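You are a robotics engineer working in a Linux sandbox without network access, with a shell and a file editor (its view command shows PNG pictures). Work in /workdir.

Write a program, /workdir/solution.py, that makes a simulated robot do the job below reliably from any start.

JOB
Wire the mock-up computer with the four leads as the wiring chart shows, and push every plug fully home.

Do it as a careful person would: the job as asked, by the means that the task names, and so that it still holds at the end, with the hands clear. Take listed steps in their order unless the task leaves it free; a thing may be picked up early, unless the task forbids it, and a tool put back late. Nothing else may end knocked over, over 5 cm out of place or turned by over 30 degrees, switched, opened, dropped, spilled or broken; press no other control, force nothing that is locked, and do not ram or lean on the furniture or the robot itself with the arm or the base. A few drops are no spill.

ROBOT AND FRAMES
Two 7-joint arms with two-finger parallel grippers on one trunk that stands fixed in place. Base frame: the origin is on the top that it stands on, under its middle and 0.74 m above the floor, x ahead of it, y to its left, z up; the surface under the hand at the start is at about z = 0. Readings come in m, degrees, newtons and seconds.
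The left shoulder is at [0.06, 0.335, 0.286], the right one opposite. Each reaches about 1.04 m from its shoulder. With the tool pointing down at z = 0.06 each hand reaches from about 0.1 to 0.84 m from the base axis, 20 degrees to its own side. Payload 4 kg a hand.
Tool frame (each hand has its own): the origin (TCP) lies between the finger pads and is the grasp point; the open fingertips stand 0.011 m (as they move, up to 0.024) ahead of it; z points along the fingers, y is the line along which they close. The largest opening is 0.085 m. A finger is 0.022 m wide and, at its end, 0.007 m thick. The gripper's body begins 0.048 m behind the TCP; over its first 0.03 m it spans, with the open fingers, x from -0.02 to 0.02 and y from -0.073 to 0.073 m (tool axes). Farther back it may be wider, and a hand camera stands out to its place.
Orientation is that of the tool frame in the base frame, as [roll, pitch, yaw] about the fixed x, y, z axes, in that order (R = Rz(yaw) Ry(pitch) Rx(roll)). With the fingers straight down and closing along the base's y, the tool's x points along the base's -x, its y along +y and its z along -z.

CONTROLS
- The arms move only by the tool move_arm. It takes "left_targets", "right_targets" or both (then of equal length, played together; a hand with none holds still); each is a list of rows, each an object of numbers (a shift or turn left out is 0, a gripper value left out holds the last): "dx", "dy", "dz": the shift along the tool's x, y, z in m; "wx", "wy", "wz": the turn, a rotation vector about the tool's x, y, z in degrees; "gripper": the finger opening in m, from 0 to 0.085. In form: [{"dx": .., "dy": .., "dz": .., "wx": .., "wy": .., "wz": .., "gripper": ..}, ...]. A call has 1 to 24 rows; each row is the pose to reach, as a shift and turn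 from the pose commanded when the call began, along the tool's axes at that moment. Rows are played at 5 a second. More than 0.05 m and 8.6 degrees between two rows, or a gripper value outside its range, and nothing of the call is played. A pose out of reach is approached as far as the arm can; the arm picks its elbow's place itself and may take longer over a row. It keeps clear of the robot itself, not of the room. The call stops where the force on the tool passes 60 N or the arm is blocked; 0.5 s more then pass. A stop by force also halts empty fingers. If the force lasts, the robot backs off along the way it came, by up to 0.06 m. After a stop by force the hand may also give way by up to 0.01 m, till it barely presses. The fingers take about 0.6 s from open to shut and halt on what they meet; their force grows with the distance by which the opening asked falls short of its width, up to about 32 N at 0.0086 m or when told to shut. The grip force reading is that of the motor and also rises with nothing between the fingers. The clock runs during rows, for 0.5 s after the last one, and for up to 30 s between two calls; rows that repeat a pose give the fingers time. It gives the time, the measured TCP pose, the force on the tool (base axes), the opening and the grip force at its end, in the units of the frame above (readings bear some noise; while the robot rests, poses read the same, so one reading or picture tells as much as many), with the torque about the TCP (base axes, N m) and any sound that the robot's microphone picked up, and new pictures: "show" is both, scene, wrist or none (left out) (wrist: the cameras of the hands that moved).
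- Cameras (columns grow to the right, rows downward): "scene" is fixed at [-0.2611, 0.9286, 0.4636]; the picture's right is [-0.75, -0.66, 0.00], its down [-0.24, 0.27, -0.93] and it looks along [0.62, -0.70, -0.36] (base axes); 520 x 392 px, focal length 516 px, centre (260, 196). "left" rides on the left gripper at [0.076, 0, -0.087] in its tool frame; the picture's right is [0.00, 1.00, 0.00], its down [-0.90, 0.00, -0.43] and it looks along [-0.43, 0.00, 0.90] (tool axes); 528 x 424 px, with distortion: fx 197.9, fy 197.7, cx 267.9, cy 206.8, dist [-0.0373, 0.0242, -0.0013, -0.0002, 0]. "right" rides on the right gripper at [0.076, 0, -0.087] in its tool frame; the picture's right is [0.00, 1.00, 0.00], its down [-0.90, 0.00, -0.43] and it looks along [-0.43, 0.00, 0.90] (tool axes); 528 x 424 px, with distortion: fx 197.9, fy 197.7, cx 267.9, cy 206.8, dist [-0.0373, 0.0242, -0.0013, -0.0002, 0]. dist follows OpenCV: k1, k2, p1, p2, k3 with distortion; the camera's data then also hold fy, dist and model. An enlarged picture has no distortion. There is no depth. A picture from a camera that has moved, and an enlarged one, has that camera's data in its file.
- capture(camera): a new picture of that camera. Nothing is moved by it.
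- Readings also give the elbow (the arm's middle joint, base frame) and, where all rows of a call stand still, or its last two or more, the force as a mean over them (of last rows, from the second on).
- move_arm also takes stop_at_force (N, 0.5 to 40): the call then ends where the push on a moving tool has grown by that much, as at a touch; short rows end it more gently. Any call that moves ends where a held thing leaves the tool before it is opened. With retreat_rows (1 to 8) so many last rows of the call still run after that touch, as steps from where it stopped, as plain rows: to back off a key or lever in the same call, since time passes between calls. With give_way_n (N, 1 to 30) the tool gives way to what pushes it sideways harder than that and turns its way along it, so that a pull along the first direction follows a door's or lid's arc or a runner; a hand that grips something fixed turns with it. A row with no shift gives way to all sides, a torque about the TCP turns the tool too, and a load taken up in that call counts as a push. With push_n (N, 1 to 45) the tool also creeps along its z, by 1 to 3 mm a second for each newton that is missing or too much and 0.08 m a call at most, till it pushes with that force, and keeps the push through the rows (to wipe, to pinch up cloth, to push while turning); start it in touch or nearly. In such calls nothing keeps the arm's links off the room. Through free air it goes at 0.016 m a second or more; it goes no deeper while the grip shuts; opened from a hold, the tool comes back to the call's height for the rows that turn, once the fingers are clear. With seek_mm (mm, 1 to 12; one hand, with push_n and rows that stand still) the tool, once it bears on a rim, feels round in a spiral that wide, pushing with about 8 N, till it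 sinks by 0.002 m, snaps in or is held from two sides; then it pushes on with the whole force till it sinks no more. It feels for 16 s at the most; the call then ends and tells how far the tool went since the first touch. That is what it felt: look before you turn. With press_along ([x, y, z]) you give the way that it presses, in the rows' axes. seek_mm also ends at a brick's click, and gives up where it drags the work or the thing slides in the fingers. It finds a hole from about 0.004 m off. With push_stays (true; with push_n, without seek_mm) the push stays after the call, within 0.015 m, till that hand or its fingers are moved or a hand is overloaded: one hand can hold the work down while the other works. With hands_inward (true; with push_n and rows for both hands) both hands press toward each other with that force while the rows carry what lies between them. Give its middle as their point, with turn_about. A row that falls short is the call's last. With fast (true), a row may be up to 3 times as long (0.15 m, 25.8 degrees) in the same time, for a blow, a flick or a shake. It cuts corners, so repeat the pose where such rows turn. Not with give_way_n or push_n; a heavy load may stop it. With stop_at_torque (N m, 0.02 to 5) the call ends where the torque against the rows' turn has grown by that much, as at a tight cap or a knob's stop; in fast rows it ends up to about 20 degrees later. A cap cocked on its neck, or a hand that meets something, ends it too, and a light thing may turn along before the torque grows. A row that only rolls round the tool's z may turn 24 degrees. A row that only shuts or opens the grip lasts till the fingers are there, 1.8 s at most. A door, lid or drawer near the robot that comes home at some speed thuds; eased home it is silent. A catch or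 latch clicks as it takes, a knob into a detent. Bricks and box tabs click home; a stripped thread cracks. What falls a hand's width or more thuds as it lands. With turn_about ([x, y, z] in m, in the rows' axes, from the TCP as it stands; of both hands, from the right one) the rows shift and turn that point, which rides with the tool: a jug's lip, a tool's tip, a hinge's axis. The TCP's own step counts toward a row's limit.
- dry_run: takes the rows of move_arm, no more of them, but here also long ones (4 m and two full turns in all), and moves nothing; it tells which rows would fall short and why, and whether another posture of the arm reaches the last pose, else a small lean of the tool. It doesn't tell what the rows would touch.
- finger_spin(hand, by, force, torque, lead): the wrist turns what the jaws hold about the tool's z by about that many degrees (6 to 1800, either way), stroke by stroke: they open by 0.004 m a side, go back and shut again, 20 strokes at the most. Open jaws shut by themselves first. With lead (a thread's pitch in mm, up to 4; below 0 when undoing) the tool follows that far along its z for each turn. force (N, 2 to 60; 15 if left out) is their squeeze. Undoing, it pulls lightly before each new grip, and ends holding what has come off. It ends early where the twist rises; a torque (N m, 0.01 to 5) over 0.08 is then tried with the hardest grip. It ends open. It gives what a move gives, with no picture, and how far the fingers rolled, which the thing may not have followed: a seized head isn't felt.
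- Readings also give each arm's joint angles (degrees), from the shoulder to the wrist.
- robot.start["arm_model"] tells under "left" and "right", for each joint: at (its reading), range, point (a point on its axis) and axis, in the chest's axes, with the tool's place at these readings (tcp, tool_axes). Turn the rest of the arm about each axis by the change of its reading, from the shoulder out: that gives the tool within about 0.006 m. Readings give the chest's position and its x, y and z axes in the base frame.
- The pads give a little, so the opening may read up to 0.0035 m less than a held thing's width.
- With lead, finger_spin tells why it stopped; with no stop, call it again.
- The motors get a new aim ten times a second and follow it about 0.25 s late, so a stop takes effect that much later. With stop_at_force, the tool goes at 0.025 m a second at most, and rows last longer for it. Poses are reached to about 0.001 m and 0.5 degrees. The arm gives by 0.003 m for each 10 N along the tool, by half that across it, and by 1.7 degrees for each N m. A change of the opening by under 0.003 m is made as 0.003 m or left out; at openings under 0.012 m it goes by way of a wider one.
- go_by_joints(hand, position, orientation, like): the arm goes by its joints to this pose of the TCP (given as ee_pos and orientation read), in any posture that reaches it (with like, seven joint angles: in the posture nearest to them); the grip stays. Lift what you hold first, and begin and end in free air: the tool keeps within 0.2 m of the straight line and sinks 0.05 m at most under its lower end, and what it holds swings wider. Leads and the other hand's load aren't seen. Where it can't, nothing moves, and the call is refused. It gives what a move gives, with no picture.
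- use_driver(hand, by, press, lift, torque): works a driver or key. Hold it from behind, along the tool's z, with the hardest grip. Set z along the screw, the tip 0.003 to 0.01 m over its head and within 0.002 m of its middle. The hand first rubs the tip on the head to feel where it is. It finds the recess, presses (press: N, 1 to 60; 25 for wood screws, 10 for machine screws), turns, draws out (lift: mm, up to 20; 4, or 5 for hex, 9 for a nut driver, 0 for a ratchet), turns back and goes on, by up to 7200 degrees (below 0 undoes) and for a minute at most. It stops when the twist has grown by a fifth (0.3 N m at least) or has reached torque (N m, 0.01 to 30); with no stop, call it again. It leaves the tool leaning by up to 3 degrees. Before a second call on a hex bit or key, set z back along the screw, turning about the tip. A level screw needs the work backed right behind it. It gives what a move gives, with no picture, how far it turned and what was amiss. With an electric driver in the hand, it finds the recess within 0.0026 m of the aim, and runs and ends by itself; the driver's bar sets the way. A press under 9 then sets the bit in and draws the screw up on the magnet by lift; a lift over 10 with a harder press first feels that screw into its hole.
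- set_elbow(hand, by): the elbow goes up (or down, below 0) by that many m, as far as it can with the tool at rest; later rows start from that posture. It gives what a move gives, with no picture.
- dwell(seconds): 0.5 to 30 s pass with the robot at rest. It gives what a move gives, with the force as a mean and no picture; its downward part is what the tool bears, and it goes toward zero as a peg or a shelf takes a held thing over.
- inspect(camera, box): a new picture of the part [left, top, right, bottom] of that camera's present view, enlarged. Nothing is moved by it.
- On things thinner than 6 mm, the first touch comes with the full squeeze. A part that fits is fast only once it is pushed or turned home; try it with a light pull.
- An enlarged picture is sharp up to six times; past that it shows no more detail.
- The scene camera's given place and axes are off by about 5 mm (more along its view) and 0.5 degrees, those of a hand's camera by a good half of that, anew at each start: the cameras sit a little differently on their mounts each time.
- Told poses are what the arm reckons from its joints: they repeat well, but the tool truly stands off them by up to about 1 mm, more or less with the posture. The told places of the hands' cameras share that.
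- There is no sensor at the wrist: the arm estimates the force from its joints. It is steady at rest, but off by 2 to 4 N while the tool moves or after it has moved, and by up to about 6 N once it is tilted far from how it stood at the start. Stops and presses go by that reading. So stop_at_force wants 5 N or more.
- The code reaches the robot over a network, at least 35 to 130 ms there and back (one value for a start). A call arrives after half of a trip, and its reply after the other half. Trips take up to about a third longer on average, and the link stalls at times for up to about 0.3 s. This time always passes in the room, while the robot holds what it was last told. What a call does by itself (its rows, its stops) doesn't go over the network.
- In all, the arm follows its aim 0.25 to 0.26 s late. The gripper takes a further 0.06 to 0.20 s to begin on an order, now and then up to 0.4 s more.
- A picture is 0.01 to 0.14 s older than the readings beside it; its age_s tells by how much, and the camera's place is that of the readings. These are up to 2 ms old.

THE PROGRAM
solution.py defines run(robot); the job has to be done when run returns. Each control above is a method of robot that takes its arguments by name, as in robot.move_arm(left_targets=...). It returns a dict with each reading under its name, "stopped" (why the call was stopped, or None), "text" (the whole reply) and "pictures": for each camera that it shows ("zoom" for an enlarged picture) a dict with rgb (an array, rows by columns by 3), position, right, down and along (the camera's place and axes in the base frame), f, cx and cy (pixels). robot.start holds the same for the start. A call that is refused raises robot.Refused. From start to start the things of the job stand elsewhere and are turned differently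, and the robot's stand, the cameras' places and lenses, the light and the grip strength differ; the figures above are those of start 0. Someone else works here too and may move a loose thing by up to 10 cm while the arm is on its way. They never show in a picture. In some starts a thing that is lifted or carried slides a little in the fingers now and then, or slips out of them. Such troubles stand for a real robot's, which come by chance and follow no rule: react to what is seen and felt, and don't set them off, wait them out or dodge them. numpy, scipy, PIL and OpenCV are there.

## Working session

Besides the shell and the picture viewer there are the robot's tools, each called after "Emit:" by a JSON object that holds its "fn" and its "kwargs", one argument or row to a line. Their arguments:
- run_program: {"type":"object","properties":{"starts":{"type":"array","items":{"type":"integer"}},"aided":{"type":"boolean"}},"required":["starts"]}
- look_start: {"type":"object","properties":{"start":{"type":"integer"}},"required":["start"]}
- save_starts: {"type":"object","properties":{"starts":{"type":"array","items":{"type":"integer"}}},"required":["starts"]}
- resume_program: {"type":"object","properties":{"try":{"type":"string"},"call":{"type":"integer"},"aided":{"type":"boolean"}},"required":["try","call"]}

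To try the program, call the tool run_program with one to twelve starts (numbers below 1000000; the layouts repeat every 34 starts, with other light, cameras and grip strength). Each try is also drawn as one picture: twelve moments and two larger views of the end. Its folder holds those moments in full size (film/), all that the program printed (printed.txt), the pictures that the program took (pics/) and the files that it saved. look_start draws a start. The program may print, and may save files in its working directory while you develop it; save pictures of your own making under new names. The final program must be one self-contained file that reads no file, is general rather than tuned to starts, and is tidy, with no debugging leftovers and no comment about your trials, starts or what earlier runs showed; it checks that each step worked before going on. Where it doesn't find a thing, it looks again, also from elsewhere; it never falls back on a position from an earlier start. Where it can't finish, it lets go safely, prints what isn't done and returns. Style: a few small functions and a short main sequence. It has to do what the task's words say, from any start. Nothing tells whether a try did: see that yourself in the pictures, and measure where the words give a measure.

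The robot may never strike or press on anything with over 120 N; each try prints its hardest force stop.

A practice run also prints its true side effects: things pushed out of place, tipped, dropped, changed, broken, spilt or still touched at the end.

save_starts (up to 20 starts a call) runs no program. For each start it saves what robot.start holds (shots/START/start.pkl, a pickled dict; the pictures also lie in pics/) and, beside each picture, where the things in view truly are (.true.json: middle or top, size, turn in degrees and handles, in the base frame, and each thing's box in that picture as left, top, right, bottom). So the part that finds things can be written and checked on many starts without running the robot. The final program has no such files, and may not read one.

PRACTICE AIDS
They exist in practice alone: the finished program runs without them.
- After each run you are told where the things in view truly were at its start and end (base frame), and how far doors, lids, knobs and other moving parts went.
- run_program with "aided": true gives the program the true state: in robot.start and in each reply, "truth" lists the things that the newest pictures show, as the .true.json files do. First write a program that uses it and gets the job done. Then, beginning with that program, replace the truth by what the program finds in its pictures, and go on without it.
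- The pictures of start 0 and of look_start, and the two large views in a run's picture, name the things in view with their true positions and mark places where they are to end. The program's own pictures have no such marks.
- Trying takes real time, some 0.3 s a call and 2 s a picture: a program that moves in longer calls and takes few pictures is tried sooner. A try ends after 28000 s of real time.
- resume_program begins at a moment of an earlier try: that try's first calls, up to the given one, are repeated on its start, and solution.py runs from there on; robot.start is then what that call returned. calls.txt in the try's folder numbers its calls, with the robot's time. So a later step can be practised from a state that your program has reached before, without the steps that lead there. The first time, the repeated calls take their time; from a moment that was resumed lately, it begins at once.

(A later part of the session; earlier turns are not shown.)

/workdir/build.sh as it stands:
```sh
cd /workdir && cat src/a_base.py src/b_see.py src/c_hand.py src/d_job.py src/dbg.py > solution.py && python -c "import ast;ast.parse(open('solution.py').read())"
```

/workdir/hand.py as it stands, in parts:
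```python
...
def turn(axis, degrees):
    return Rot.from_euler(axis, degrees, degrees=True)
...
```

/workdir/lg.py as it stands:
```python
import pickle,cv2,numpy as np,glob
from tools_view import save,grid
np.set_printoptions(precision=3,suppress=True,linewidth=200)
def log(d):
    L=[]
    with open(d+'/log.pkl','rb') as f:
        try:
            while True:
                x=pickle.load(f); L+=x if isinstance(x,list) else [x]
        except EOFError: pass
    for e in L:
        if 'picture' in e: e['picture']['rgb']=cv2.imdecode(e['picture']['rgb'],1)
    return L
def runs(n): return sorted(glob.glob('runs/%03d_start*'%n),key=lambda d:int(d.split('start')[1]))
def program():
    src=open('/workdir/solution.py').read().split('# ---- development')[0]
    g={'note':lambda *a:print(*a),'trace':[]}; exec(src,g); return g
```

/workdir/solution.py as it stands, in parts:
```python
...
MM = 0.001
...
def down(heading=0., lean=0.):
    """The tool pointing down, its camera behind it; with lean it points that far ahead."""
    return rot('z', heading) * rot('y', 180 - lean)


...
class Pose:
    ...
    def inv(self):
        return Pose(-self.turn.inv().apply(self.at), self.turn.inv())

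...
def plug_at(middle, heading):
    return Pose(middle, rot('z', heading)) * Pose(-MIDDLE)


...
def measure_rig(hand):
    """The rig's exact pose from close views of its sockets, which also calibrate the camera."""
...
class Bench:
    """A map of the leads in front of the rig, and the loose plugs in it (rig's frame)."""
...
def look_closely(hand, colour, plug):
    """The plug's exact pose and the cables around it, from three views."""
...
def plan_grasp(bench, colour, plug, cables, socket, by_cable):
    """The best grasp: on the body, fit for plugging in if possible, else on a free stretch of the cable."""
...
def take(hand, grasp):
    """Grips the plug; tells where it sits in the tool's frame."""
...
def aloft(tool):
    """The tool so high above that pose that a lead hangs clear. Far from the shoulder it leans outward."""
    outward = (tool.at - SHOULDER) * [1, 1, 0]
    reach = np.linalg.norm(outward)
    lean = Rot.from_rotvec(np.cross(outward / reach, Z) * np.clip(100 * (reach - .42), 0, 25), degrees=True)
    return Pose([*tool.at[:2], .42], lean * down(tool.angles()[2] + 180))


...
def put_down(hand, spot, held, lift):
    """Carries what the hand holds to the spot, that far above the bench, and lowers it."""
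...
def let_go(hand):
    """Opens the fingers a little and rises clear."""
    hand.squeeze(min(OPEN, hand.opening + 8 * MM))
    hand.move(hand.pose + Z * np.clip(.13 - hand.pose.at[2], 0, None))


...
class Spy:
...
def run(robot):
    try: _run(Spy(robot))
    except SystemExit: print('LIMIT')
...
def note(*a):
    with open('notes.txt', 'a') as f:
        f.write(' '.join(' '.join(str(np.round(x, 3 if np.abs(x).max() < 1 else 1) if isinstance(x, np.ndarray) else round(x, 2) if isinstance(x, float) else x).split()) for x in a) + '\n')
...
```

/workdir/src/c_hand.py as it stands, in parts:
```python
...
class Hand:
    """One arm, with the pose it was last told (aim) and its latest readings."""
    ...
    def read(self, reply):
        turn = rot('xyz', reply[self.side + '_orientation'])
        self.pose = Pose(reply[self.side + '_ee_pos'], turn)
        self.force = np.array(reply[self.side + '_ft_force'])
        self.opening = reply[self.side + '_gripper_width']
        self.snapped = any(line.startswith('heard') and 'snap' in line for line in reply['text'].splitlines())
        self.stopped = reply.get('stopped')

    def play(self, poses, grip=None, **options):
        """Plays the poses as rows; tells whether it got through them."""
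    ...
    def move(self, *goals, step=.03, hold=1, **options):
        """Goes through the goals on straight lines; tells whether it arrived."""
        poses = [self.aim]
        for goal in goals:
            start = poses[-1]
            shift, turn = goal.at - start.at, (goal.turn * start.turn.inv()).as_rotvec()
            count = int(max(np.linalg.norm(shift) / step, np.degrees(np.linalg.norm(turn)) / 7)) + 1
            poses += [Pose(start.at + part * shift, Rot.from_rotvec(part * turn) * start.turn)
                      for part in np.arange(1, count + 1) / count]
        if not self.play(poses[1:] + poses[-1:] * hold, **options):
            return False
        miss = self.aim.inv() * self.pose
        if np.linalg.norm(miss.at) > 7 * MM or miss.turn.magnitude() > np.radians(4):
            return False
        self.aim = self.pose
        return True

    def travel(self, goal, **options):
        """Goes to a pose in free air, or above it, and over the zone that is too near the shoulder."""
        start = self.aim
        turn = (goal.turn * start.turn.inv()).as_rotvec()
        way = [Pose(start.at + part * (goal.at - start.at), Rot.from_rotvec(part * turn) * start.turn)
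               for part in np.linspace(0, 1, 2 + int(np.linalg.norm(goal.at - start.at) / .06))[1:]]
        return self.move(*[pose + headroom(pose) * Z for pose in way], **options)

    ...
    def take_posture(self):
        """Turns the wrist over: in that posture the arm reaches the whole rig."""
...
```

View /workdir/v/s.png

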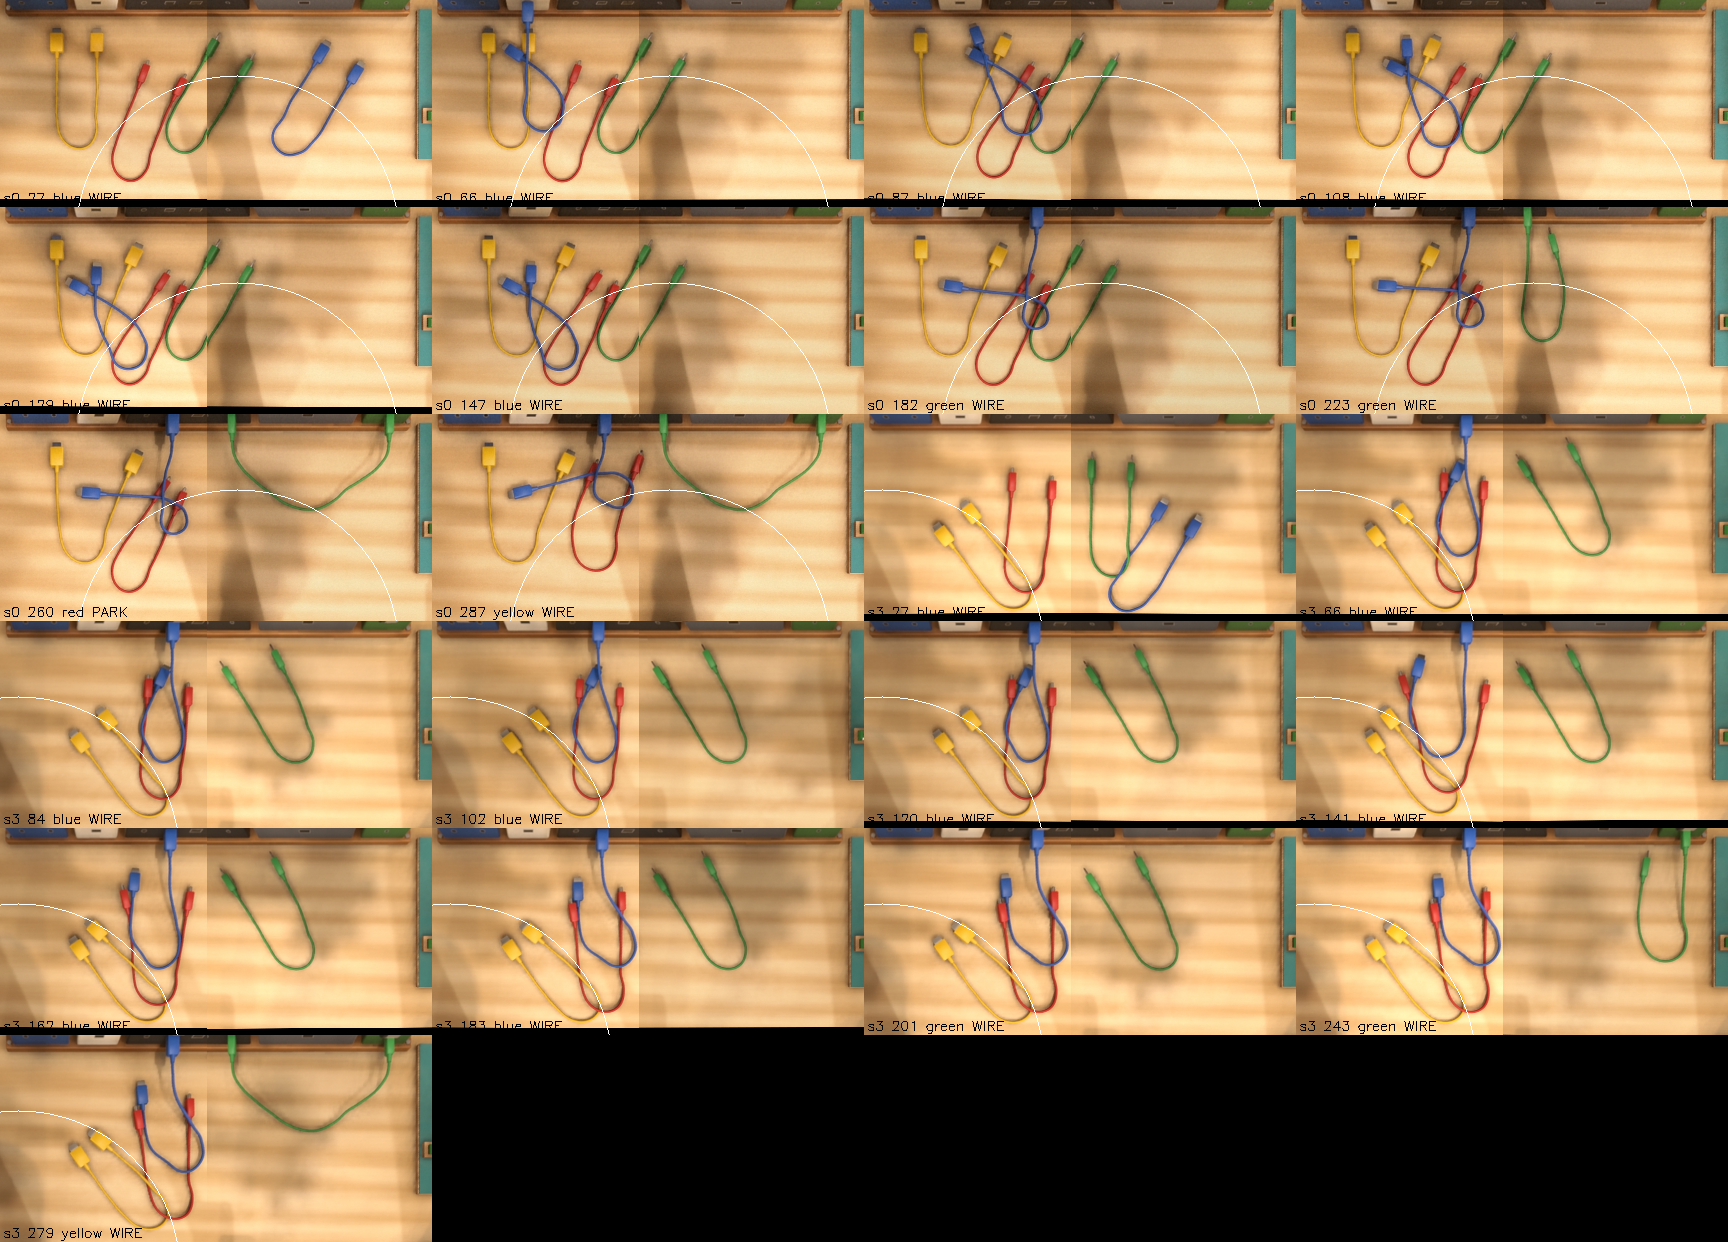

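```bash
cd /workdir && python - <<'E'
s=open('src/c_hand.py').read()
s=s.replace("""        self.stopped = reply.get('stopped')
""","""        self.stopped = reply.get('stopped') or ('short by' in reply['text'] and 'out of reach') or ''
""")
s=s.replace("""        if not self.play(poses[1:] + poses[-1:] * hold, **options):
            return False
        miss = self.aim.inv() * self.pose
        if np.linalg.norm(miss.at) > 7 * MM or miss.turn.magnitude() > np.radians(4):
            return False
        self.aim = self.pose
        return True
""","""        played = self.play(poses[1:] + poses[-1:] * hold, **options)
        miss, self.aim = goals[-1].inv() * self.pose, self.pose
        return played and np.linalg.norm(miss.at) < 7 * MM and miss.turn.magnitude() < np.radians(4)
""")
open('src/c_hand.py','w').write(s)
E
cat > src/e7.py <<'E'

LIMIT=2000
def run(robot):
    robot=Spy(robot)
    hand = Hand(robot,'left')
    right=Hand(robot,'right'); right.move(Pose([.25,-.5,.42],down(-40)))
    hand.take_posture()
    rig=measure_rig(hand)
    for colour in ('blue','yellow','green'):
        bench=Bench(hand,rig,set(),np.zeros(3))
        p=max(bench.plugs[colour],key=lambda p:p.at[1])
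        plug,cables=look_closely(hand,colour,rig*p)
        held=take(hand,plan_grasp(bench,colour,plug,cables,'DRIVE DATA',False))
        def tool(x,y,z): return rig*plug_at([x,y,z],0)*held.inv()
        def snap(tag,T):
            r=robot.capture(camera='left'); P=[t for t in r['truth'] if colour in t['name'] and 'plug' in t['name'] and t['centre'][2]<.04]
            if not P: P=[t for t in robot.capture(camera='scene')['truth'] if colour in t['name'] and 'plug' in t['name'] and t['centre'][2]<.04]
            note('T',colour,tag,[(np.round((rig.inv()(t['centre'])-T)*1000).astype(int).tolist()[:2],round((t['yaw']+270)%360-180),t.get('foot_top_z',[0,0])[1]) for t in P], hand.stopped[:30])
        hand.move(hand.pose+.07*Z,aloft(hand.pose+.08*X))
        for d,e,z0 in ((0,0,.33),(.1,0,.33),(.15,0,.33),(.2,0,.33),(.25,0,.33),(.15,-.08,.33),(.2,-.08,.33),(.2,0,.24),(.2,-.08,.24),(.15,0,.15)):
            T=np.array([-.04,-.25,0]) if d else np.array([-.04,-.17,0])
            hand.travel(aloft(tool(*T)),hold=6)
            top=hand.pose
            hand.move(top+(z0+.021-.42)*Z,step=.02)
            hand.move(tool(T[0]+e-.02,T[1]+d,.06),step=.02,hold=3)
            snap((d,e,z0),T)
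            hand.move(aloft(tool(-.04,-.2,0)))
        hand.travel(aloft(tool(-.04,.2,0)))
        put_down(hand,rig*plug_at([-.1,.28 if colour=='blue' else .17,.006],0),held,.08); let_go(hand)
E
sh build.sh; cat src/e7.py >> solution.py; sed -i 's/^    try: _run(Spy(robot))/    try: _run(Spy(robot))/' solution.py; python -c "import ast;ast.parse(open('solution.py').read())"
```

```text
(no output)
```

Emit:
{"fn": "run_program", "kwargs": {
  "starts": [12],
  "aided": true
}}

```text
start 12: the program ran to its end; ended at 533 s after 242 calls; force stops 0; side effects: none; picture: runs/020_start12/film.png
truly, at the start (base frame, m): yellow video lead middle [0.257, 0.226, 0.003]; yellow video plug middle [0.358, 0.261, 0.006], turned -88.0 degrees; yellow video plug middle [0.36, 0.197, 0.006], turned -88.0 degrees; red power lead middle [0.268, 0.136, 0.003]; red power plug middle [0.373, 0.157, 0.006], turned -96.0 degrees; red power plug middle [0.365, 0.093, 0.006], turned -96.0 degrees; green audio lead middle [0.164, 0.091, 0.003]; green audio plug middle [0.273, 0.091, 0.006], turned -103.0 degrees; green audio plug middle [0.254, 0.031, 0.006], turned -108.0 degrees; blue usb lead middle [0.167, -0.138, 0.003]; blue usb plug middle [0.264, -0.094, 0.005], turned -83.0 degrees; blue usb plug middle [0.272, -0.158, 0.005], turned -83.0 degrees; wiring chart middle [0.598, 0.035, 0.255], turned -90.0 degrees; green key switch middle [0.255, -0.318, 0.019], turned -90.0 degrees; yellow keycap middle [0.36, -0.34, 0.016], turned -90.0 degrees; red keycap middle [0.31, -0.34, 0.016], turned -90.0 degrees
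truly, at the end (base frame, m): yellow video lead middle [0.216, 0.212, 0.006]; yellow video plug middle [0.321, 0.229, 0.007], turned -97.0 degrees; yellow video plug middle [0.313, 0.192, 0.006], turned -80.0 degrees; red power lead middle [0.268, 0.136, 0.003]; red power plug middle [0.373, 0.157, 0.006], turned -96.0 degrees; red power plug middle [0.365, 0.093, 0.006], turned -96.0 degrees; green audio lead middle [0.218, 0.201, 0.012]; green audio plug middle [0.323, 0.213, 0.014], turned -91.0 degrees; green audio plug middle [0.287, 0.262, 0.011], turned -37.0 degrees; blue usb lead middle [0.28, 0.21, 0.004]; blue usb plug middle [0.337, 0.313, 0.006], turned -48.0 degrees; blue usb plug middle [0.392, 0.214, 0.005], turned -63.0 degrees; wiring chart middle [0.598, 0.035, 0.255], turned -90.0 degrees; keypad case middle [0.305, -0.52, 0.027], turned -90.0 degrees; yellow key switch middle [0.255, -0.399, 0.019], turned -90.0 degrees; teal kit board middle [0.305, -0.52, 0.008], turned -90.0 degrees
```

```bash
cd /workdir && grep -e '^T ' -e call runs/020_start12/notes.txt | cut -c1-150
```

```text
T blue (0, 0, 0.33) [([-47, -36], 3, 0.01)] 
T blue (0.1, 0, 0.33) [([-70, -1], -37, 0.01)] 
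T blue (0.15, 0, 0.33) [([-63, -13], -49, 0.01)] 
T blue (0.2, 0, 0.33) [([-60, -12], -57, 0.01)] 
T blue (0.25, 0, 0.33) [([-59, 9], -63, 0.01)] 
T blue (0.15, -0.08, 0.33) [([-78, -7], -28, 0.01)] 
T blue (0.2, -0.08, 0.33) [([-73, -5], -40, 0.01)] 
T blue (0.2, 0, 0.24) [([-60, -18], -59, 0.01)] 
T blue (0.2, -0.08, 0.24) [([-67, -12], -41, 0.01)] 
T blue (0.15, 0, 0.15) [([-41, -45], -42, 0.01)] 
T yellow (0, 0, 0.33) [([12, -70], 1, 0.011)] 
T yellow (0.1, 0, 0.33) [([-47, -49], -37, 0.011)] 
T yellow (0.15, 0, 0.33) [([-43, 5], -34, 0.011)] 
T yellow (0.2, 0, 0.33) [([-42, 38], -40, 0.011)] 
T yellow (0.25, 0, 0.33) [([-36, 25], -52, 0.011)] 
T yellow (0.15, -0.08, 0.33) [([-73, 57], -9, 0.011)] 
T yellow (0.2, -0.08, 0.33) [([-54, 22], -28, 0.011)] 
T yellow (0.2, 0, 0.24) [([-23, 22], -34, 0.011)] 
T yellow (0.2, -0.08, 0.24) [([-48, 44], -20, 0.011)] 
T yellow (0.15, 0, 0.15) [([11, -25], -27, 0.011)] 
[call 167 stopped: stopped in row 3 (left hand): the force on the tool changed by as much as was asked; the c]
T green (0, 0, 0.33) [([-26, 56], 56, 0.011)] 
T green (0.1, 0, 0.33) [([-65, -41], -41, 0.011)] 
T green (0.15, 0, 0.33) [([-56, 0], -40, 0.011)] 
T green (0.2, 0, 0.33) [([-57, 41], -43, 0.011)] 
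T green (0.25, 0, 0.33) [([-53, 35], -54, 0.011)] 
T green (0.15, -0.08, 0.33) [([-73, 15], -21, 0.011)] 
T green (0.2, -0.08, 0.33) [([-70, 12], -34, 0.011)] 
T green (0.2, 0, 0.24) [([-38, -26], -54, 0.011)] 
T green (0.2, -0.08, 0.24) [([-58, 45], -21, 0.011)] 
T green (0.15, 0, 0.15) [([-25, -60], -46, 0.011)] 
[call 240 stopped: stopped in row 2 (left hand): the force on the tool changed by as much as was asked; the c]
```

```bash
cd /workdir && for s in 12 1 25; do echo "--- $s"; grep -B4 "did not close" runs/019_start$s/notes.txt | grep -v -e '^--' -e '^->' -e Trying | cut -c1-90 | awk '{printf "%s | ", $0; if ($1=="took") print ""}' | sed 's/{[^|]*|/|/' | cut -c1-210; done; grep -A12 "did not stay" -B9 runs/019_start25/notes.txt | cut -c1-160 | head -12; python ortho.py 19 25:0:420 1:0:100
```

```text
--- 12
close yellow [393.2 33.6 6.2] [-3. 1.1 11.7] 0.85 | grasp 6.0 4.0 False (0, 0, 0, 0, 0) | took 0.0 [-0.4 -1.1 0.1] | 
close blue [375.9 173.8 5.1] [ 4.5 6. -15.4] 0.67 | grasp 13.42 4.0 False (0, -16, 0, 0, 13) | took 0.0 [-0.941 0.406 0.872] | 
close blue [375.9 173.7 5.6] [ 3.9 5. -16.3] 0.7 | grasp 15.08 4.0 False (0, -4, 0, 0, 18) | took 0.0 [0.182 0.296 0.209] | 
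close blue [377.3 175. 6.8] [ 4.1 1.7 -15.8] 0.66 | grasp 13.42 4.0 False (0, -16, 0, 0, 13) | took 0.0 [ 0.378 0.272 -0.14 ] | 
close blue [378.1 176.8 7.3] [ 5.5 1. -17.1] 0.68 | grasp 14.24 4.0 False (0, -12, 0, 0, 16) | took 0.0 [-0.407 -0.484 0.245] | 
close blue [377.3 178.4 5.6] [ 3.9 0.3 -15.7] 0.77 | grasp 13.92 4.0 False (0, -16, 0, 0, 14) | took 0.4 [ 0.544 -0.496 0.577] | 
close blue [376.8 180.4 5.6] [ 4.8 0.9 -19.8] 0.78 | grasp 13.42 4.0 False (0, -16, 0, 0, 13) | took 0.0 [-0.3 -0.7 1.5] | 
--- 1
close yellow [376.4 407.6 3.9] [-0.8 20.1 39.4] 0.94 | grasp 6.0 4.0 False (0, 0, 0, 0, 0) | took 0.0 [ 0.396 0.083 -0.011] | 
close yellow [382.4 409.3 4.7] [ 1.1 10.2 41.9] 0.9 | grasp 6.4 4.0 False (0, 0, -4, 0, 0) | took 0.0 [-0.714 -0.426 0.459] | 
close yellow [375.9 405. 3.9] [ 0.7 23.8 41.2] 0.9 | grasp 6.0 4.0 False (0, 0, 0, 0, 0) | took 0.0 [-0.522 0.073 0.361] | 
--- 25
close blue [325.8 232.3 4. ] [ 5.3 3.5 -33.7] 0.9 | grasp 8.48 4.0 False (0, -4, -4, 0, 4) | took 0.0 [ 0.282 -0.69 0.67 ] | 
landing [-0.07 -0.105 0. ]
 firm [-0.9 -0.4 -1.2] [-0. 1.2 0.3] 0.48
 slid [ 2.4 -0.7 -7.1] [ 0.115 -0.134 -0.769] 0.89
aim (0, 0) [ 0. 0. -0.4] 0.84
push True 1.0/0(0,0) 3.9/0(0,0) 5.3/3(0,0) 5.4/7(1,1) 5.9/10(1,1) 6.1/14(1,-2) 7.3/16(0,-4) 10.2/14(1,-4) 13.6/14(0,-3) 16.0/14(0,-2) 19.1/15(2,-1) 19.8/18(3,1)
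home? COMPUTER SOUND [-6.8 0.2 0.2] [ 0.4 -3. 1.6] 0.65
took 11.3 [-1.3 0. 0.5]
 firm [-4. 0.9 0.1] [-0.1 -1. 1.3] 0.34
 slid [-1.5 -0.2 -1.6] [ -0.1 -13.2 -0.4] 0.36
Trying again: the green plug did not stay in COMPUTER SOUND.
seen green [-0.124 0.03 ] 50 0.96
seen green [-0.06 -0.032] 20 0.95
14
```

View /workdir/v/s.png

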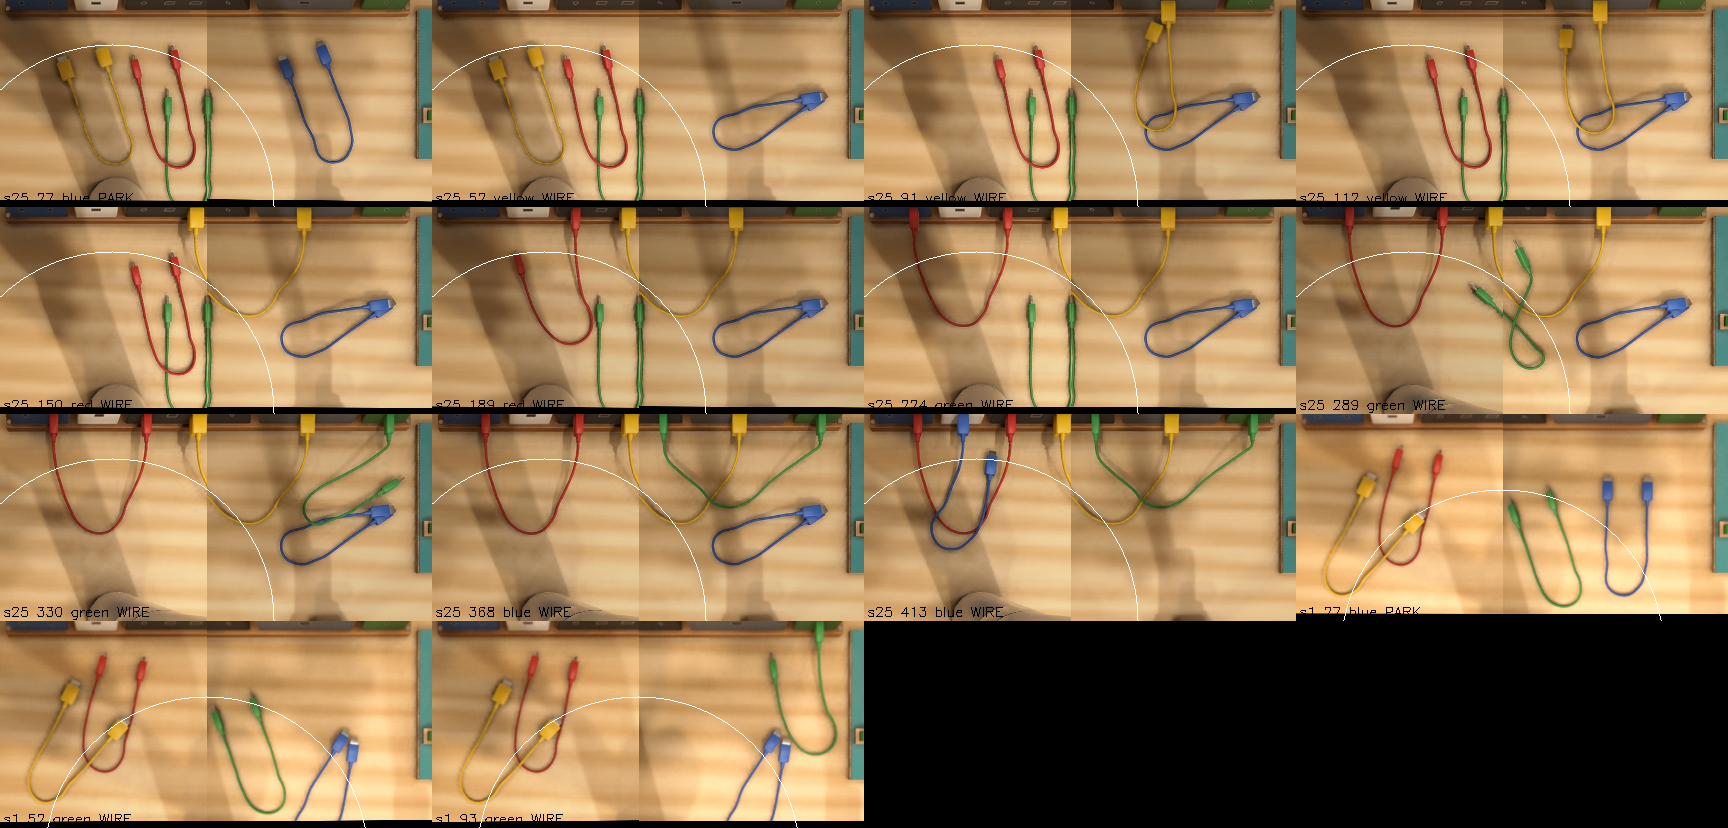

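```bash
cd /workdir && sh build.sh && wc -l solution.py src/*.py && cat src/a_base.py
```

```text
  1019 solution.py
   142 src/a_base.py
   217 src/b_see.py
    89 src/c_hand.py
   522 src/d_job.py
   403 src/d_job_v1.py
    49 src/dbg.py
    18 src/e3.py
    13 src/e4.py
    19 src/e5.py
    26 src/e6.py
    29 src/e7.py
  2546 total
"""Wires the mock-up computer with its four leads, using the left arm and the camera on its hand."""
from collections import Counter, namedtuple
from contextlib import suppress
from functools import cached_property
from itertools import product

import cv2
import numpy as np
from scipy.optimize import least_squares
from scipy.spatial.transform import Rotation as Rot

MM = 0.001
X, Y, Z = np.eye(3)

# The rig's frame has its origin on the bench under the units' faces, x into them and y to the left.
# A plug's frame has its origin on the front of its body and x along its metal tip.
Lead = namedtuple('Lead', 'width height tip hole loop sockets')
LEADS = {
    'green': Lead(.011, .011, .014, (.0045, .0045), .13, ('COMPUTER SOUND', 'SPEAKER IN')),
    'yellow': Lead(.021, .011, .009, (.0152, .0057), .15, ('COMPUTER VIDEO', 'MONITOR IN')),
    'red': Lead(.012, .012, .009, (.0066, .0066), .18, ('BATTERY OUT', 'COMPUTER POWER')),
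    'blue': Lead(.017, .010, .009, (.0132, .0057), .18, ('DRIVE DATA', 'COMPUTER USB')),
}
SOCKET_Y = {'DRIVE DATA': .177, 'MONITOR IN': -.157, 'COMPUTER VIDEO': .031, 'COMPUTER USB': .069,
            'BATTERY OUT': .244, 'COMPUTER POWER': .107, 'COMPUTER SOUND': -.045, 'SPEAKER IN': -.277}
SOCKET_Z = .034
COLOUR_AT = {name: colour for colour, lead in LEADS.items() for name in lead.sockets}
BODY, RELIEF, CABLE, LEGS = .0288, .0101, .004, .064
MIDDLE = np.array([-.015, 0, 0])
SPINE = np.array([[.009, 0, 0], MIDDLE, [-BODY, 0, 0]])

FINGERTIP = .024
SHOULDER, WRIST, NEAREST = np.array([.06, .335, .286]), .31, .265
FEET = np.array([[.06, .335, 0], [0, 0, 0], [.06, -.335, 0]])
POSTURE = [-45, 20, -45, 120, -145, -50, -20]
OPEN, STANDOFF = .085, .035


class Setback(Exception):
    """A step didn't work."""


# ---------------------------------------------------------------- geometry

def rot(axis, degrees):
    return Rot.from_euler(axis, degrees, degrees=True)


def down(heading=0., lean=0.):
    """The tool pointing down, its camera behind it; with lean it points that far ahead."""
    return rot('z', heading) * rot('y', 180 - lean)


def lattice(*axes):
    """All combinations of the values; an axis with a single value takes no dimension."""
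    return np.stack(np.meshgrid(*axes, indexing='ij'), -1).squeeze()


def span(low, high, step):
    return low + step * np.arange(round((high - low) / step) + 1)


class Pose:
    def __init__(self, at, turn=Rot.identity()):
        self.at, self.turn = np.array(at, float), turn

    def __call__(self, points):
        return self.at + np.asarray(points) @ self.turn.as_matrix().T

    def __mul__(self, other):
        return Pose(self(other.at), self.turn * other.turn)

    def __add__(self, shift):
        return Pose(self.at + shift, self.turn)

    def inv(self):
        return Pose(-self.turn.inv().apply(self.at), self.turn.inv())

    def angles(self):
        """Roll, pitch and heading in degrees."""
        return self.turn.as_euler('xyz', degrees=True)


def headroom(tool):
    """How far the tool has to rise so that the wrist isn't too near the shoulder."""
    x, y, z = tool([0, 0, -WRIST]) - SHOULDER
    inside = NEAREST ** 2 - x * x - y * y
    return max(0., np.sqrt(inside) - z) if inside > 0 else 0.


class View:
    """A picture and its camera, corrected for how the camera sits on its mount."""

    def __init__(self, picture, mount, wood=None):
        self.picture, self.wood = picture, wood
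        axes = np.array([picture['right'], picture['down'], picture['along']], float)
        self.centre = picture['position'] + mount[:3] @ axes
        self.axes = Rot.from_rotvec(mount[3:]).as_matrix() @ axes

    def project(self, points):
        lens = self.picture
        x, y, z = np.moveaxis((points - self.centre) @ self.axes.T, -1, 0)
        x, y = x / z, y / z
        k1, k2, p1, p2, k3 = lens.get('dist', np.zeros(5))
        r2 = x * x + y * y
        gain = 1 + r2 * (k1 + r2 * (k2 + r2 * k3))
        u = x * gain + 2 * p1 * x * y + p2 * (r2 + 2 * x * x)
        v = y * gain + 2 * p2 * x * y + p1 * (r2 + 2 * y * y)
        return np.stack([lens['cx'] + lens['f'] * u, lens['cy'] + lens.get('fy', lens['f']) * v], -1)

    def scale(self, point):
        """Pixels to a metre at that point."""
        return self.picture['f'] / ((point - self.centre) @ self.axes[2])

    @cached_property
    def rgb(self):
        return cv2.GaussianBlur(self.picture['rgb'].astype(np.float32), (0, 0), .8)

    @cached_property
    def masks(self):
        """For each lead's colour the pixels that have it, judged against the bench's wood."""
        red, green, blue = np.moveaxis(np.log((self.rgb + 4) / self.wood), -1, 0)
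        u, v = green - red, blue - green
        masks = {'red': (u < -.38) & (v > -.3), 'green': (u > .3) & (v < .15),
                 'blue': (u > .2) & (v > .5), 'yellow': (v < -.33) & (u > .15 * v - .1) & (u < .25)}
        return {colour: mask.astype(np.float32) for colour, mask in masks.items()}

    def tint(self, colour):
        """An image that is high on that colour and about zero on the wood, in light or shade."""
        weights = {'red': (1, -1, 0), 'green': (-1, 1, 0), 'blue': (-.5, -.5, 1), 'yellow': (0, 1, -1)}
        return np.float32(self.rgb / self.wood @ weights[colour])

    def shows(self, colour, points):
        return sample(self.masks[colour], self.project(points))


def sample(image, pixels):
    """The image's values at those pixels; zero outside of it."""
    flat = pixels.reshape(len(pixels), -1, 2).astype(np.float32)
    return cv2.remap(image, flat, None, cv2.INTER_LINEAR).reshape(pixels.shape[:-1] + image.shape[2:])
```

```bash
cd /workdir && cat src/b_see.py
```

```text
# ---------------------------------------------------------------- seeing the rig

def unit_rim(inner, outer, inset):
    """Points that far inside the bottom, the back and the outer edge of a unit at the end of the rig."""
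    across = np.linspace(inner, outer, 9)[1:-1]
    return ([(0, y, .02 + inset) for y in across] + [(.065 - inset, y, .063) for y in across]
            + [(x, outer - np.sign(outer) * inset, .063) for x in span(.008, .058, .01)])


def match_rig(view, near, reach, step):
    """The rig's pose that best fits its blue battery and its green speaker, and how well (0 to 1)."""
    places = near + lattice(span(-reach[0], reach[0], step), span(-reach[1], reach[1], step), 0).reshape(-1, 1, 3)
    fit = 1
    for colour, edges in (('blue', (.222, .305)), ('green', (-.244, -.309))):
        contrast = [np.sign(inset) * view.shows(colour, places + unit_rim(*edges, inset * MM)).mean(1)
                    for inset in (-12, -8, -4, -1.5, 1.5, 4, 8, 12)]
        fit = fit * np.sqrt(np.clip(2 * np.mean(contrast, 0), 0, 1))
    return Pose(places[fit.argmax(), 0]), fit.max()


def socket_pose(rig, socket):
    return rig * Pose([0, SOCKET_Y[socket], SOCKET_Z])


def match_socket(view, rig, socket, reach):
    """The middle of a socket, a dark hole in a light rim, and how well it matches (0 to 1)."""
    step, rim = .1 * MM, .7 * MM
    wide, high = np.array(LEADS[COLOUR_AT[socket]].hole) / 2

    def patch(margin):
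        return lattice(0, span(-wide - margin, wide + margin, step), span(-high - margin, high + margin, step))

    _, y, z = np.moveaxis(np.abs(patch(MM)), -1, 0)
    beyond = np.hypot(y, z) - wide if wide == high else np.maximum(y - wide, z - high)
    pattern = cv2.GaussianBlur(np.float32((beyond > 0) & (beyond < rim)), (0, 0), 1.2)
    used = np.float32((beyond > -1.5 * MM) & (beyond < rim))
    face = socket_pose(rig, socket)
    grey = sample(view.rgb.mean(2), view.project(face(patch(MM + reach))))
    fit = np.nan_to_num(cv2.matchTemplate(grey, pattern, cv2.TM_CCOEFF_NORMED, mask=used), posinf=0, neginf=0)
    peak = np.array(np.unravel_index(fit.argmax(), fit.shape))
    return face(np.r_[0, peak * step - reach]), fit.max()


def adjust(rough, sightings):
    """The rig's pose and the camera's mounting error that best explain the sockets seen so far."""
    spread = np.r_[2 * MM, 2 * MM, 4 * MM, np.radians([.3] * 3), 6 * MM, 6 * MM, 1.]

    def unpack(values):
        values = values * spread
        return Pose(rough.at + [*values[6:8], 0], rot('z', values[8]) * rough.turn), values[:6]

    def misses(values):
        rig, mount = unpack(values)
        result = [values]
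        for socket, picture, pixel in sightings:
            view, point = View(picture, mount), socket_pose(rig, socket).at
            result.append((view.project(point) - pixel) / view.scale(point) / (.15 * MM))
        return np.concatenate(result)

    return unpack(least_squares(misses, np.zeros(9), loss='soft_l1', f_scale=2).x)


# ---------------------------------------------------------------- seeing plugs and cables

def match_plug(mask, step, width, headings):
    """For a map with cells that far apart: how well a plug's middle fits at each cell, and its heading."""
    cells = lattice(span(-.04, .04, step), span(-.04, .04, step), 0)
    fits = []
    for heading in headings:
        x, y, _ = np.moveaxis(Pose(MIDDLE, rot('z', -heading))(cells), -1, 0)
        y = np.abs(y)
        body = (x < 0) & (x > -BODY) & (y < width / 2)
        tail = (x < -BODY - 2 * MM) & (x > -.048) & (y < 2 * MM)
        front = (x > 3 * MM) & (x < .011) & (y < 5 * MM)
        sides = (x < 0) & (x > -BODY) & (y > width / 2 + 3 * MM) & (y < width / 2 + 7 * MM)
        neck = (x < -BODY - 4 * MM) & (x > -.046) & (y > 6.5 * MM) & (y < .012)
        parts = ((body, .8), (tail, .2), (front, -.3), (sides, -.5), (neck, -.3))
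        pattern = sum(weight * part / part.sum() for part, weight in parts)
        fits.append(cv2.filter2D(mask, -1, np.float32(pattern), borderType=cv2.BORDER_CONSTANT))
    return np.max(fits, 0), np.asarray(headings)[np.argmax(fits, 0)]


def plug_at(middle, heading):
    return Pose(middle, rot('z', heading)) * Pose(-MIDDLE)


def plug_corners(lead):
    """The corners of a plug's body and of its strain relief."""
    def octagon(x, shrink, bevel):
        wide, high = lead.width / 2 - shrink - .15 * MM, lead.height / 2 - shrink - .1 * MM
        return [(x, a * (wide - cut), b * (high - bevel + cut)) for a, b, cut in product((1, -1), (1, -1), (0, bevel))]

    def circle(x, radius):
        return [(x, radius * np.cos(angle), radius * np.sin(angle)) for angle in np.arange(16) * np.pi / 8]

    body = octagon(0, 0, 1.45 * MM) + octagon(2.1 * MM - BODY, 0, 1.45 * MM) + octagon(-BODY, 1.2 * MM, 1.7 * MM)
    return np.array(body), np.array(circle(-BODY, 3.75 * MM) + circle(-BODY - RELIEF, 2.7 * MM))


def outline(view, lead, plug):
    """Points of the plug along its outline in the picture, and the outline's outward directions there."""
    hulls = []
    for corners in plug_corners(lead):
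        pixels = np.float32(view.project(plug(corners)))
        order = cv2.convexHull(pixels, returnPoints=False)[:, 0]
        hulls.append((corners[order], pixels[order]))
    points, outward = [], []
    for (corners, pixels), (_, other) in zip(hulls, hulls[::-1]):
        for a, b, start, end in zip(corners, np.roll(corners, -1, 0), pixels, np.roll(pixels, -1, 0)):
            count = max(1, round(np.linalg.norm(b - a) / MM))
            along = (end - start) / (np.linalg.norm(end - start) + 1e-9)
            for part in (np.arange(count) + .5) / count:
                if cv2.pointPolygonTest(other, (start + part * (end - start)).tolist(), True) < -1.5:
                    points.append(a + part * (b - a))
                    outward.append((along[1], -along[0]))
    return np.array(points), np.array(outward)


def find_edges(view, colour, pixels, outward, reach):
    """Where the colour ends along each of those directions, and whether it does within reach."""
    steps = span(-reach - 3, reach + 3, .5)
    lines = pixels[:, None] + steps[:, None] * outward[:, None]
    tint, mask = sample(view.tint(colour), lines), sample(view.masks[colour], lines)
    drop = (tint[:, 4:-8] - tint[:, 8:-4]) * (mask[:, :-12] > .5) * (mask[:, 12:] < .5)
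    steps = steps[6:-6]
    best = (drop * (1 - .4 * np.abs(steps) / reach)).argmax(1)
    peak = drop[np.arange(len(drop)), best]
    weight = np.clip(drop - peak[:, None] / 2, 0, None) * (np.abs(steps - steps[best, None]) <= 2)
    return pixels + (weight @ steps / (weight.sum(1) + 1e-9))[:, None] * outward, peak > 0


def fit_plug(views, colour, guess, spread, hidden=(0, 0)):
    """The plug's pose that fits its outlines, and the share of them that it explains.

    spread tells how far the guess may be off along (mm) and about (degrees) the plug's axes.
    hidden is a stretch of its length that doesn't show."""
    spread = np.r_[np.array(spread[:3]) * MM, np.radians(spread[3:])]

    def moved(change):
        change = change * spread
        return guess * Pose(MIDDLE + change[:3], Rot.from_rotvec(change[3:])) * Pose(-MIDDLE)

    def misses(change):
        plug = moved(change)
        return np.concatenate([((view.project(plug(points)) - edges) * outward).sum(1) / view.scale(plug.at)
                               for view, points, outward, edges in seen])

    change = np.zeros(6)
    for reach in np.array([5, 3, 1.5, .8, .6]) * MM:
        plug, seen, total = moved(change), [], 0
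        for view in views:
            points, outward = outline(view, LEADS[colour], plug)
            edges, found = find_edges(view, colour, view.project(plug(points)), outward, reach * view.scale(plug.at))
            used = (points[:, 0] <= hidden[0]) | (points[:, 0] >= hidden[1])
            seen.append((view, points[used & found], outward[used & found], edges[used & found]))
            total += used.sum()
        change = least_squares(lambda c: np.r_[np.arcsinh(misses(c) / (.2 * reach)), c], change).x
    return moved(change), (np.abs(misses(change)) < .35 * MM).sum() / total


def measure_plug(views, colour, near):
    """The pose of the plug that lies near that point, from close views, and how well it fits."""
    lead, best = LEADS[colour], []
    for height in span(lead.height / 2, .04, .008):
        cells = lattice(near[0] + span(-.06, .06, MM), near[1] + span(-.06, .06, MM), height)
        mask = np.mean([view.shows(colour, cells) for view in views], 0)
        fit, heading = match_plug(mask, MM, lead.width, span(-180, 172, 8))
        fit -= 5 * np.linalg.norm((cells - near)[..., :2], axis=-1) + 2 * height
        cell = np.unravel_index(fit.argmax(), fit.shape)
        best.append((fit[cell], plug_at(cells[cell], heading[cell])))
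    guess = max(best, key=lambda found: found[0])[1]
    fits = [fit_plug(views, colour, guess, (5, 5, 5, 5, 15, 8))]
    if fits[0][1] < .8:
        fits += [fit_plug(views, colour, guess * Pose([0, 0, 0], rot('x', roll)), (5, 5, 5, 15, 15, 8))
                 for roll in (-35, 35, -75, 75)]
    return max(fits, key=lambda found: found[1] + .05 * (found is fits[0]))


def in_line_with(view, colour, plug, points, margin):
    """Whether those points are seen within that margin of the plug's outline."""
    shape = np.zeros(view.rgb.shape[:2], np.float32)
    for corners in plug_corners(LEADS[colour]):
        cv2.fillConvexPoly(shape, cv2.convexHull(np.int32(view.project(plug(corners)).round())), 1)
    size = 2 * round(margin * view.scale(plug.at)) + 1
    return sample(cv2.dilate(shape, np.ones((size, size))), view.project(points)) > .5


def cable_points(views, colour, plug):
    """For each colour, points on the cables around the plug, at the height where the views agree on them."""
    middle = plug([-.04, 0, 0])
    cells = lattice(middle[0] + span(-.06, .06, 2 * MM), middle[1] + span(-.06, .06, 2 * MM), span(-.008, .046, 2 * MM))
    hidden = np.array([in_line_with(view, colour, plug, cells, 1.5 * MM) for view in views])
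    points = {}
    for other in LEADS:
        seen = np.array([view.shows(other, cells) > .5 for view in views])
        if other == colour:
            seen &= ~hidden
        solid = (seen | hidden).all(0) & (seen.sum(0) >= 2)
        found = solid.sum(2) >= 2
        points[other] = (cells * solid[..., None]).sum(2)[found] / solid.sum(2)[found, None]
        points[other][points[other][:, 2] < 6 * MM, 2] = CABLE / 2
    return points


def follow_cable(points, plug):
    """Poses along the first stretch of a plug's own cable."""
    here, ahead = plug([-BODY - RELIEF, 0, 0]), plug.turn.apply(X)
    for _ in range(7):
        guess = here - 8 * MM * ahead
        near = points[np.linalg.norm((points - guess)[:, :2], axis=1) < 6 * MM]
        found = near.mean(0) if len(near) >= 4 else guess
        ahead = ahead + (here - found) * [1, 1, 0] / (8 * MM)
        here, ahead = found, ahead / np.linalg.norm(ahead)
        if len(near) >= 4:
            yield Pose(here, rot('z', np.degrees(np.arctan2(ahead[1], ahead[0]))))
```

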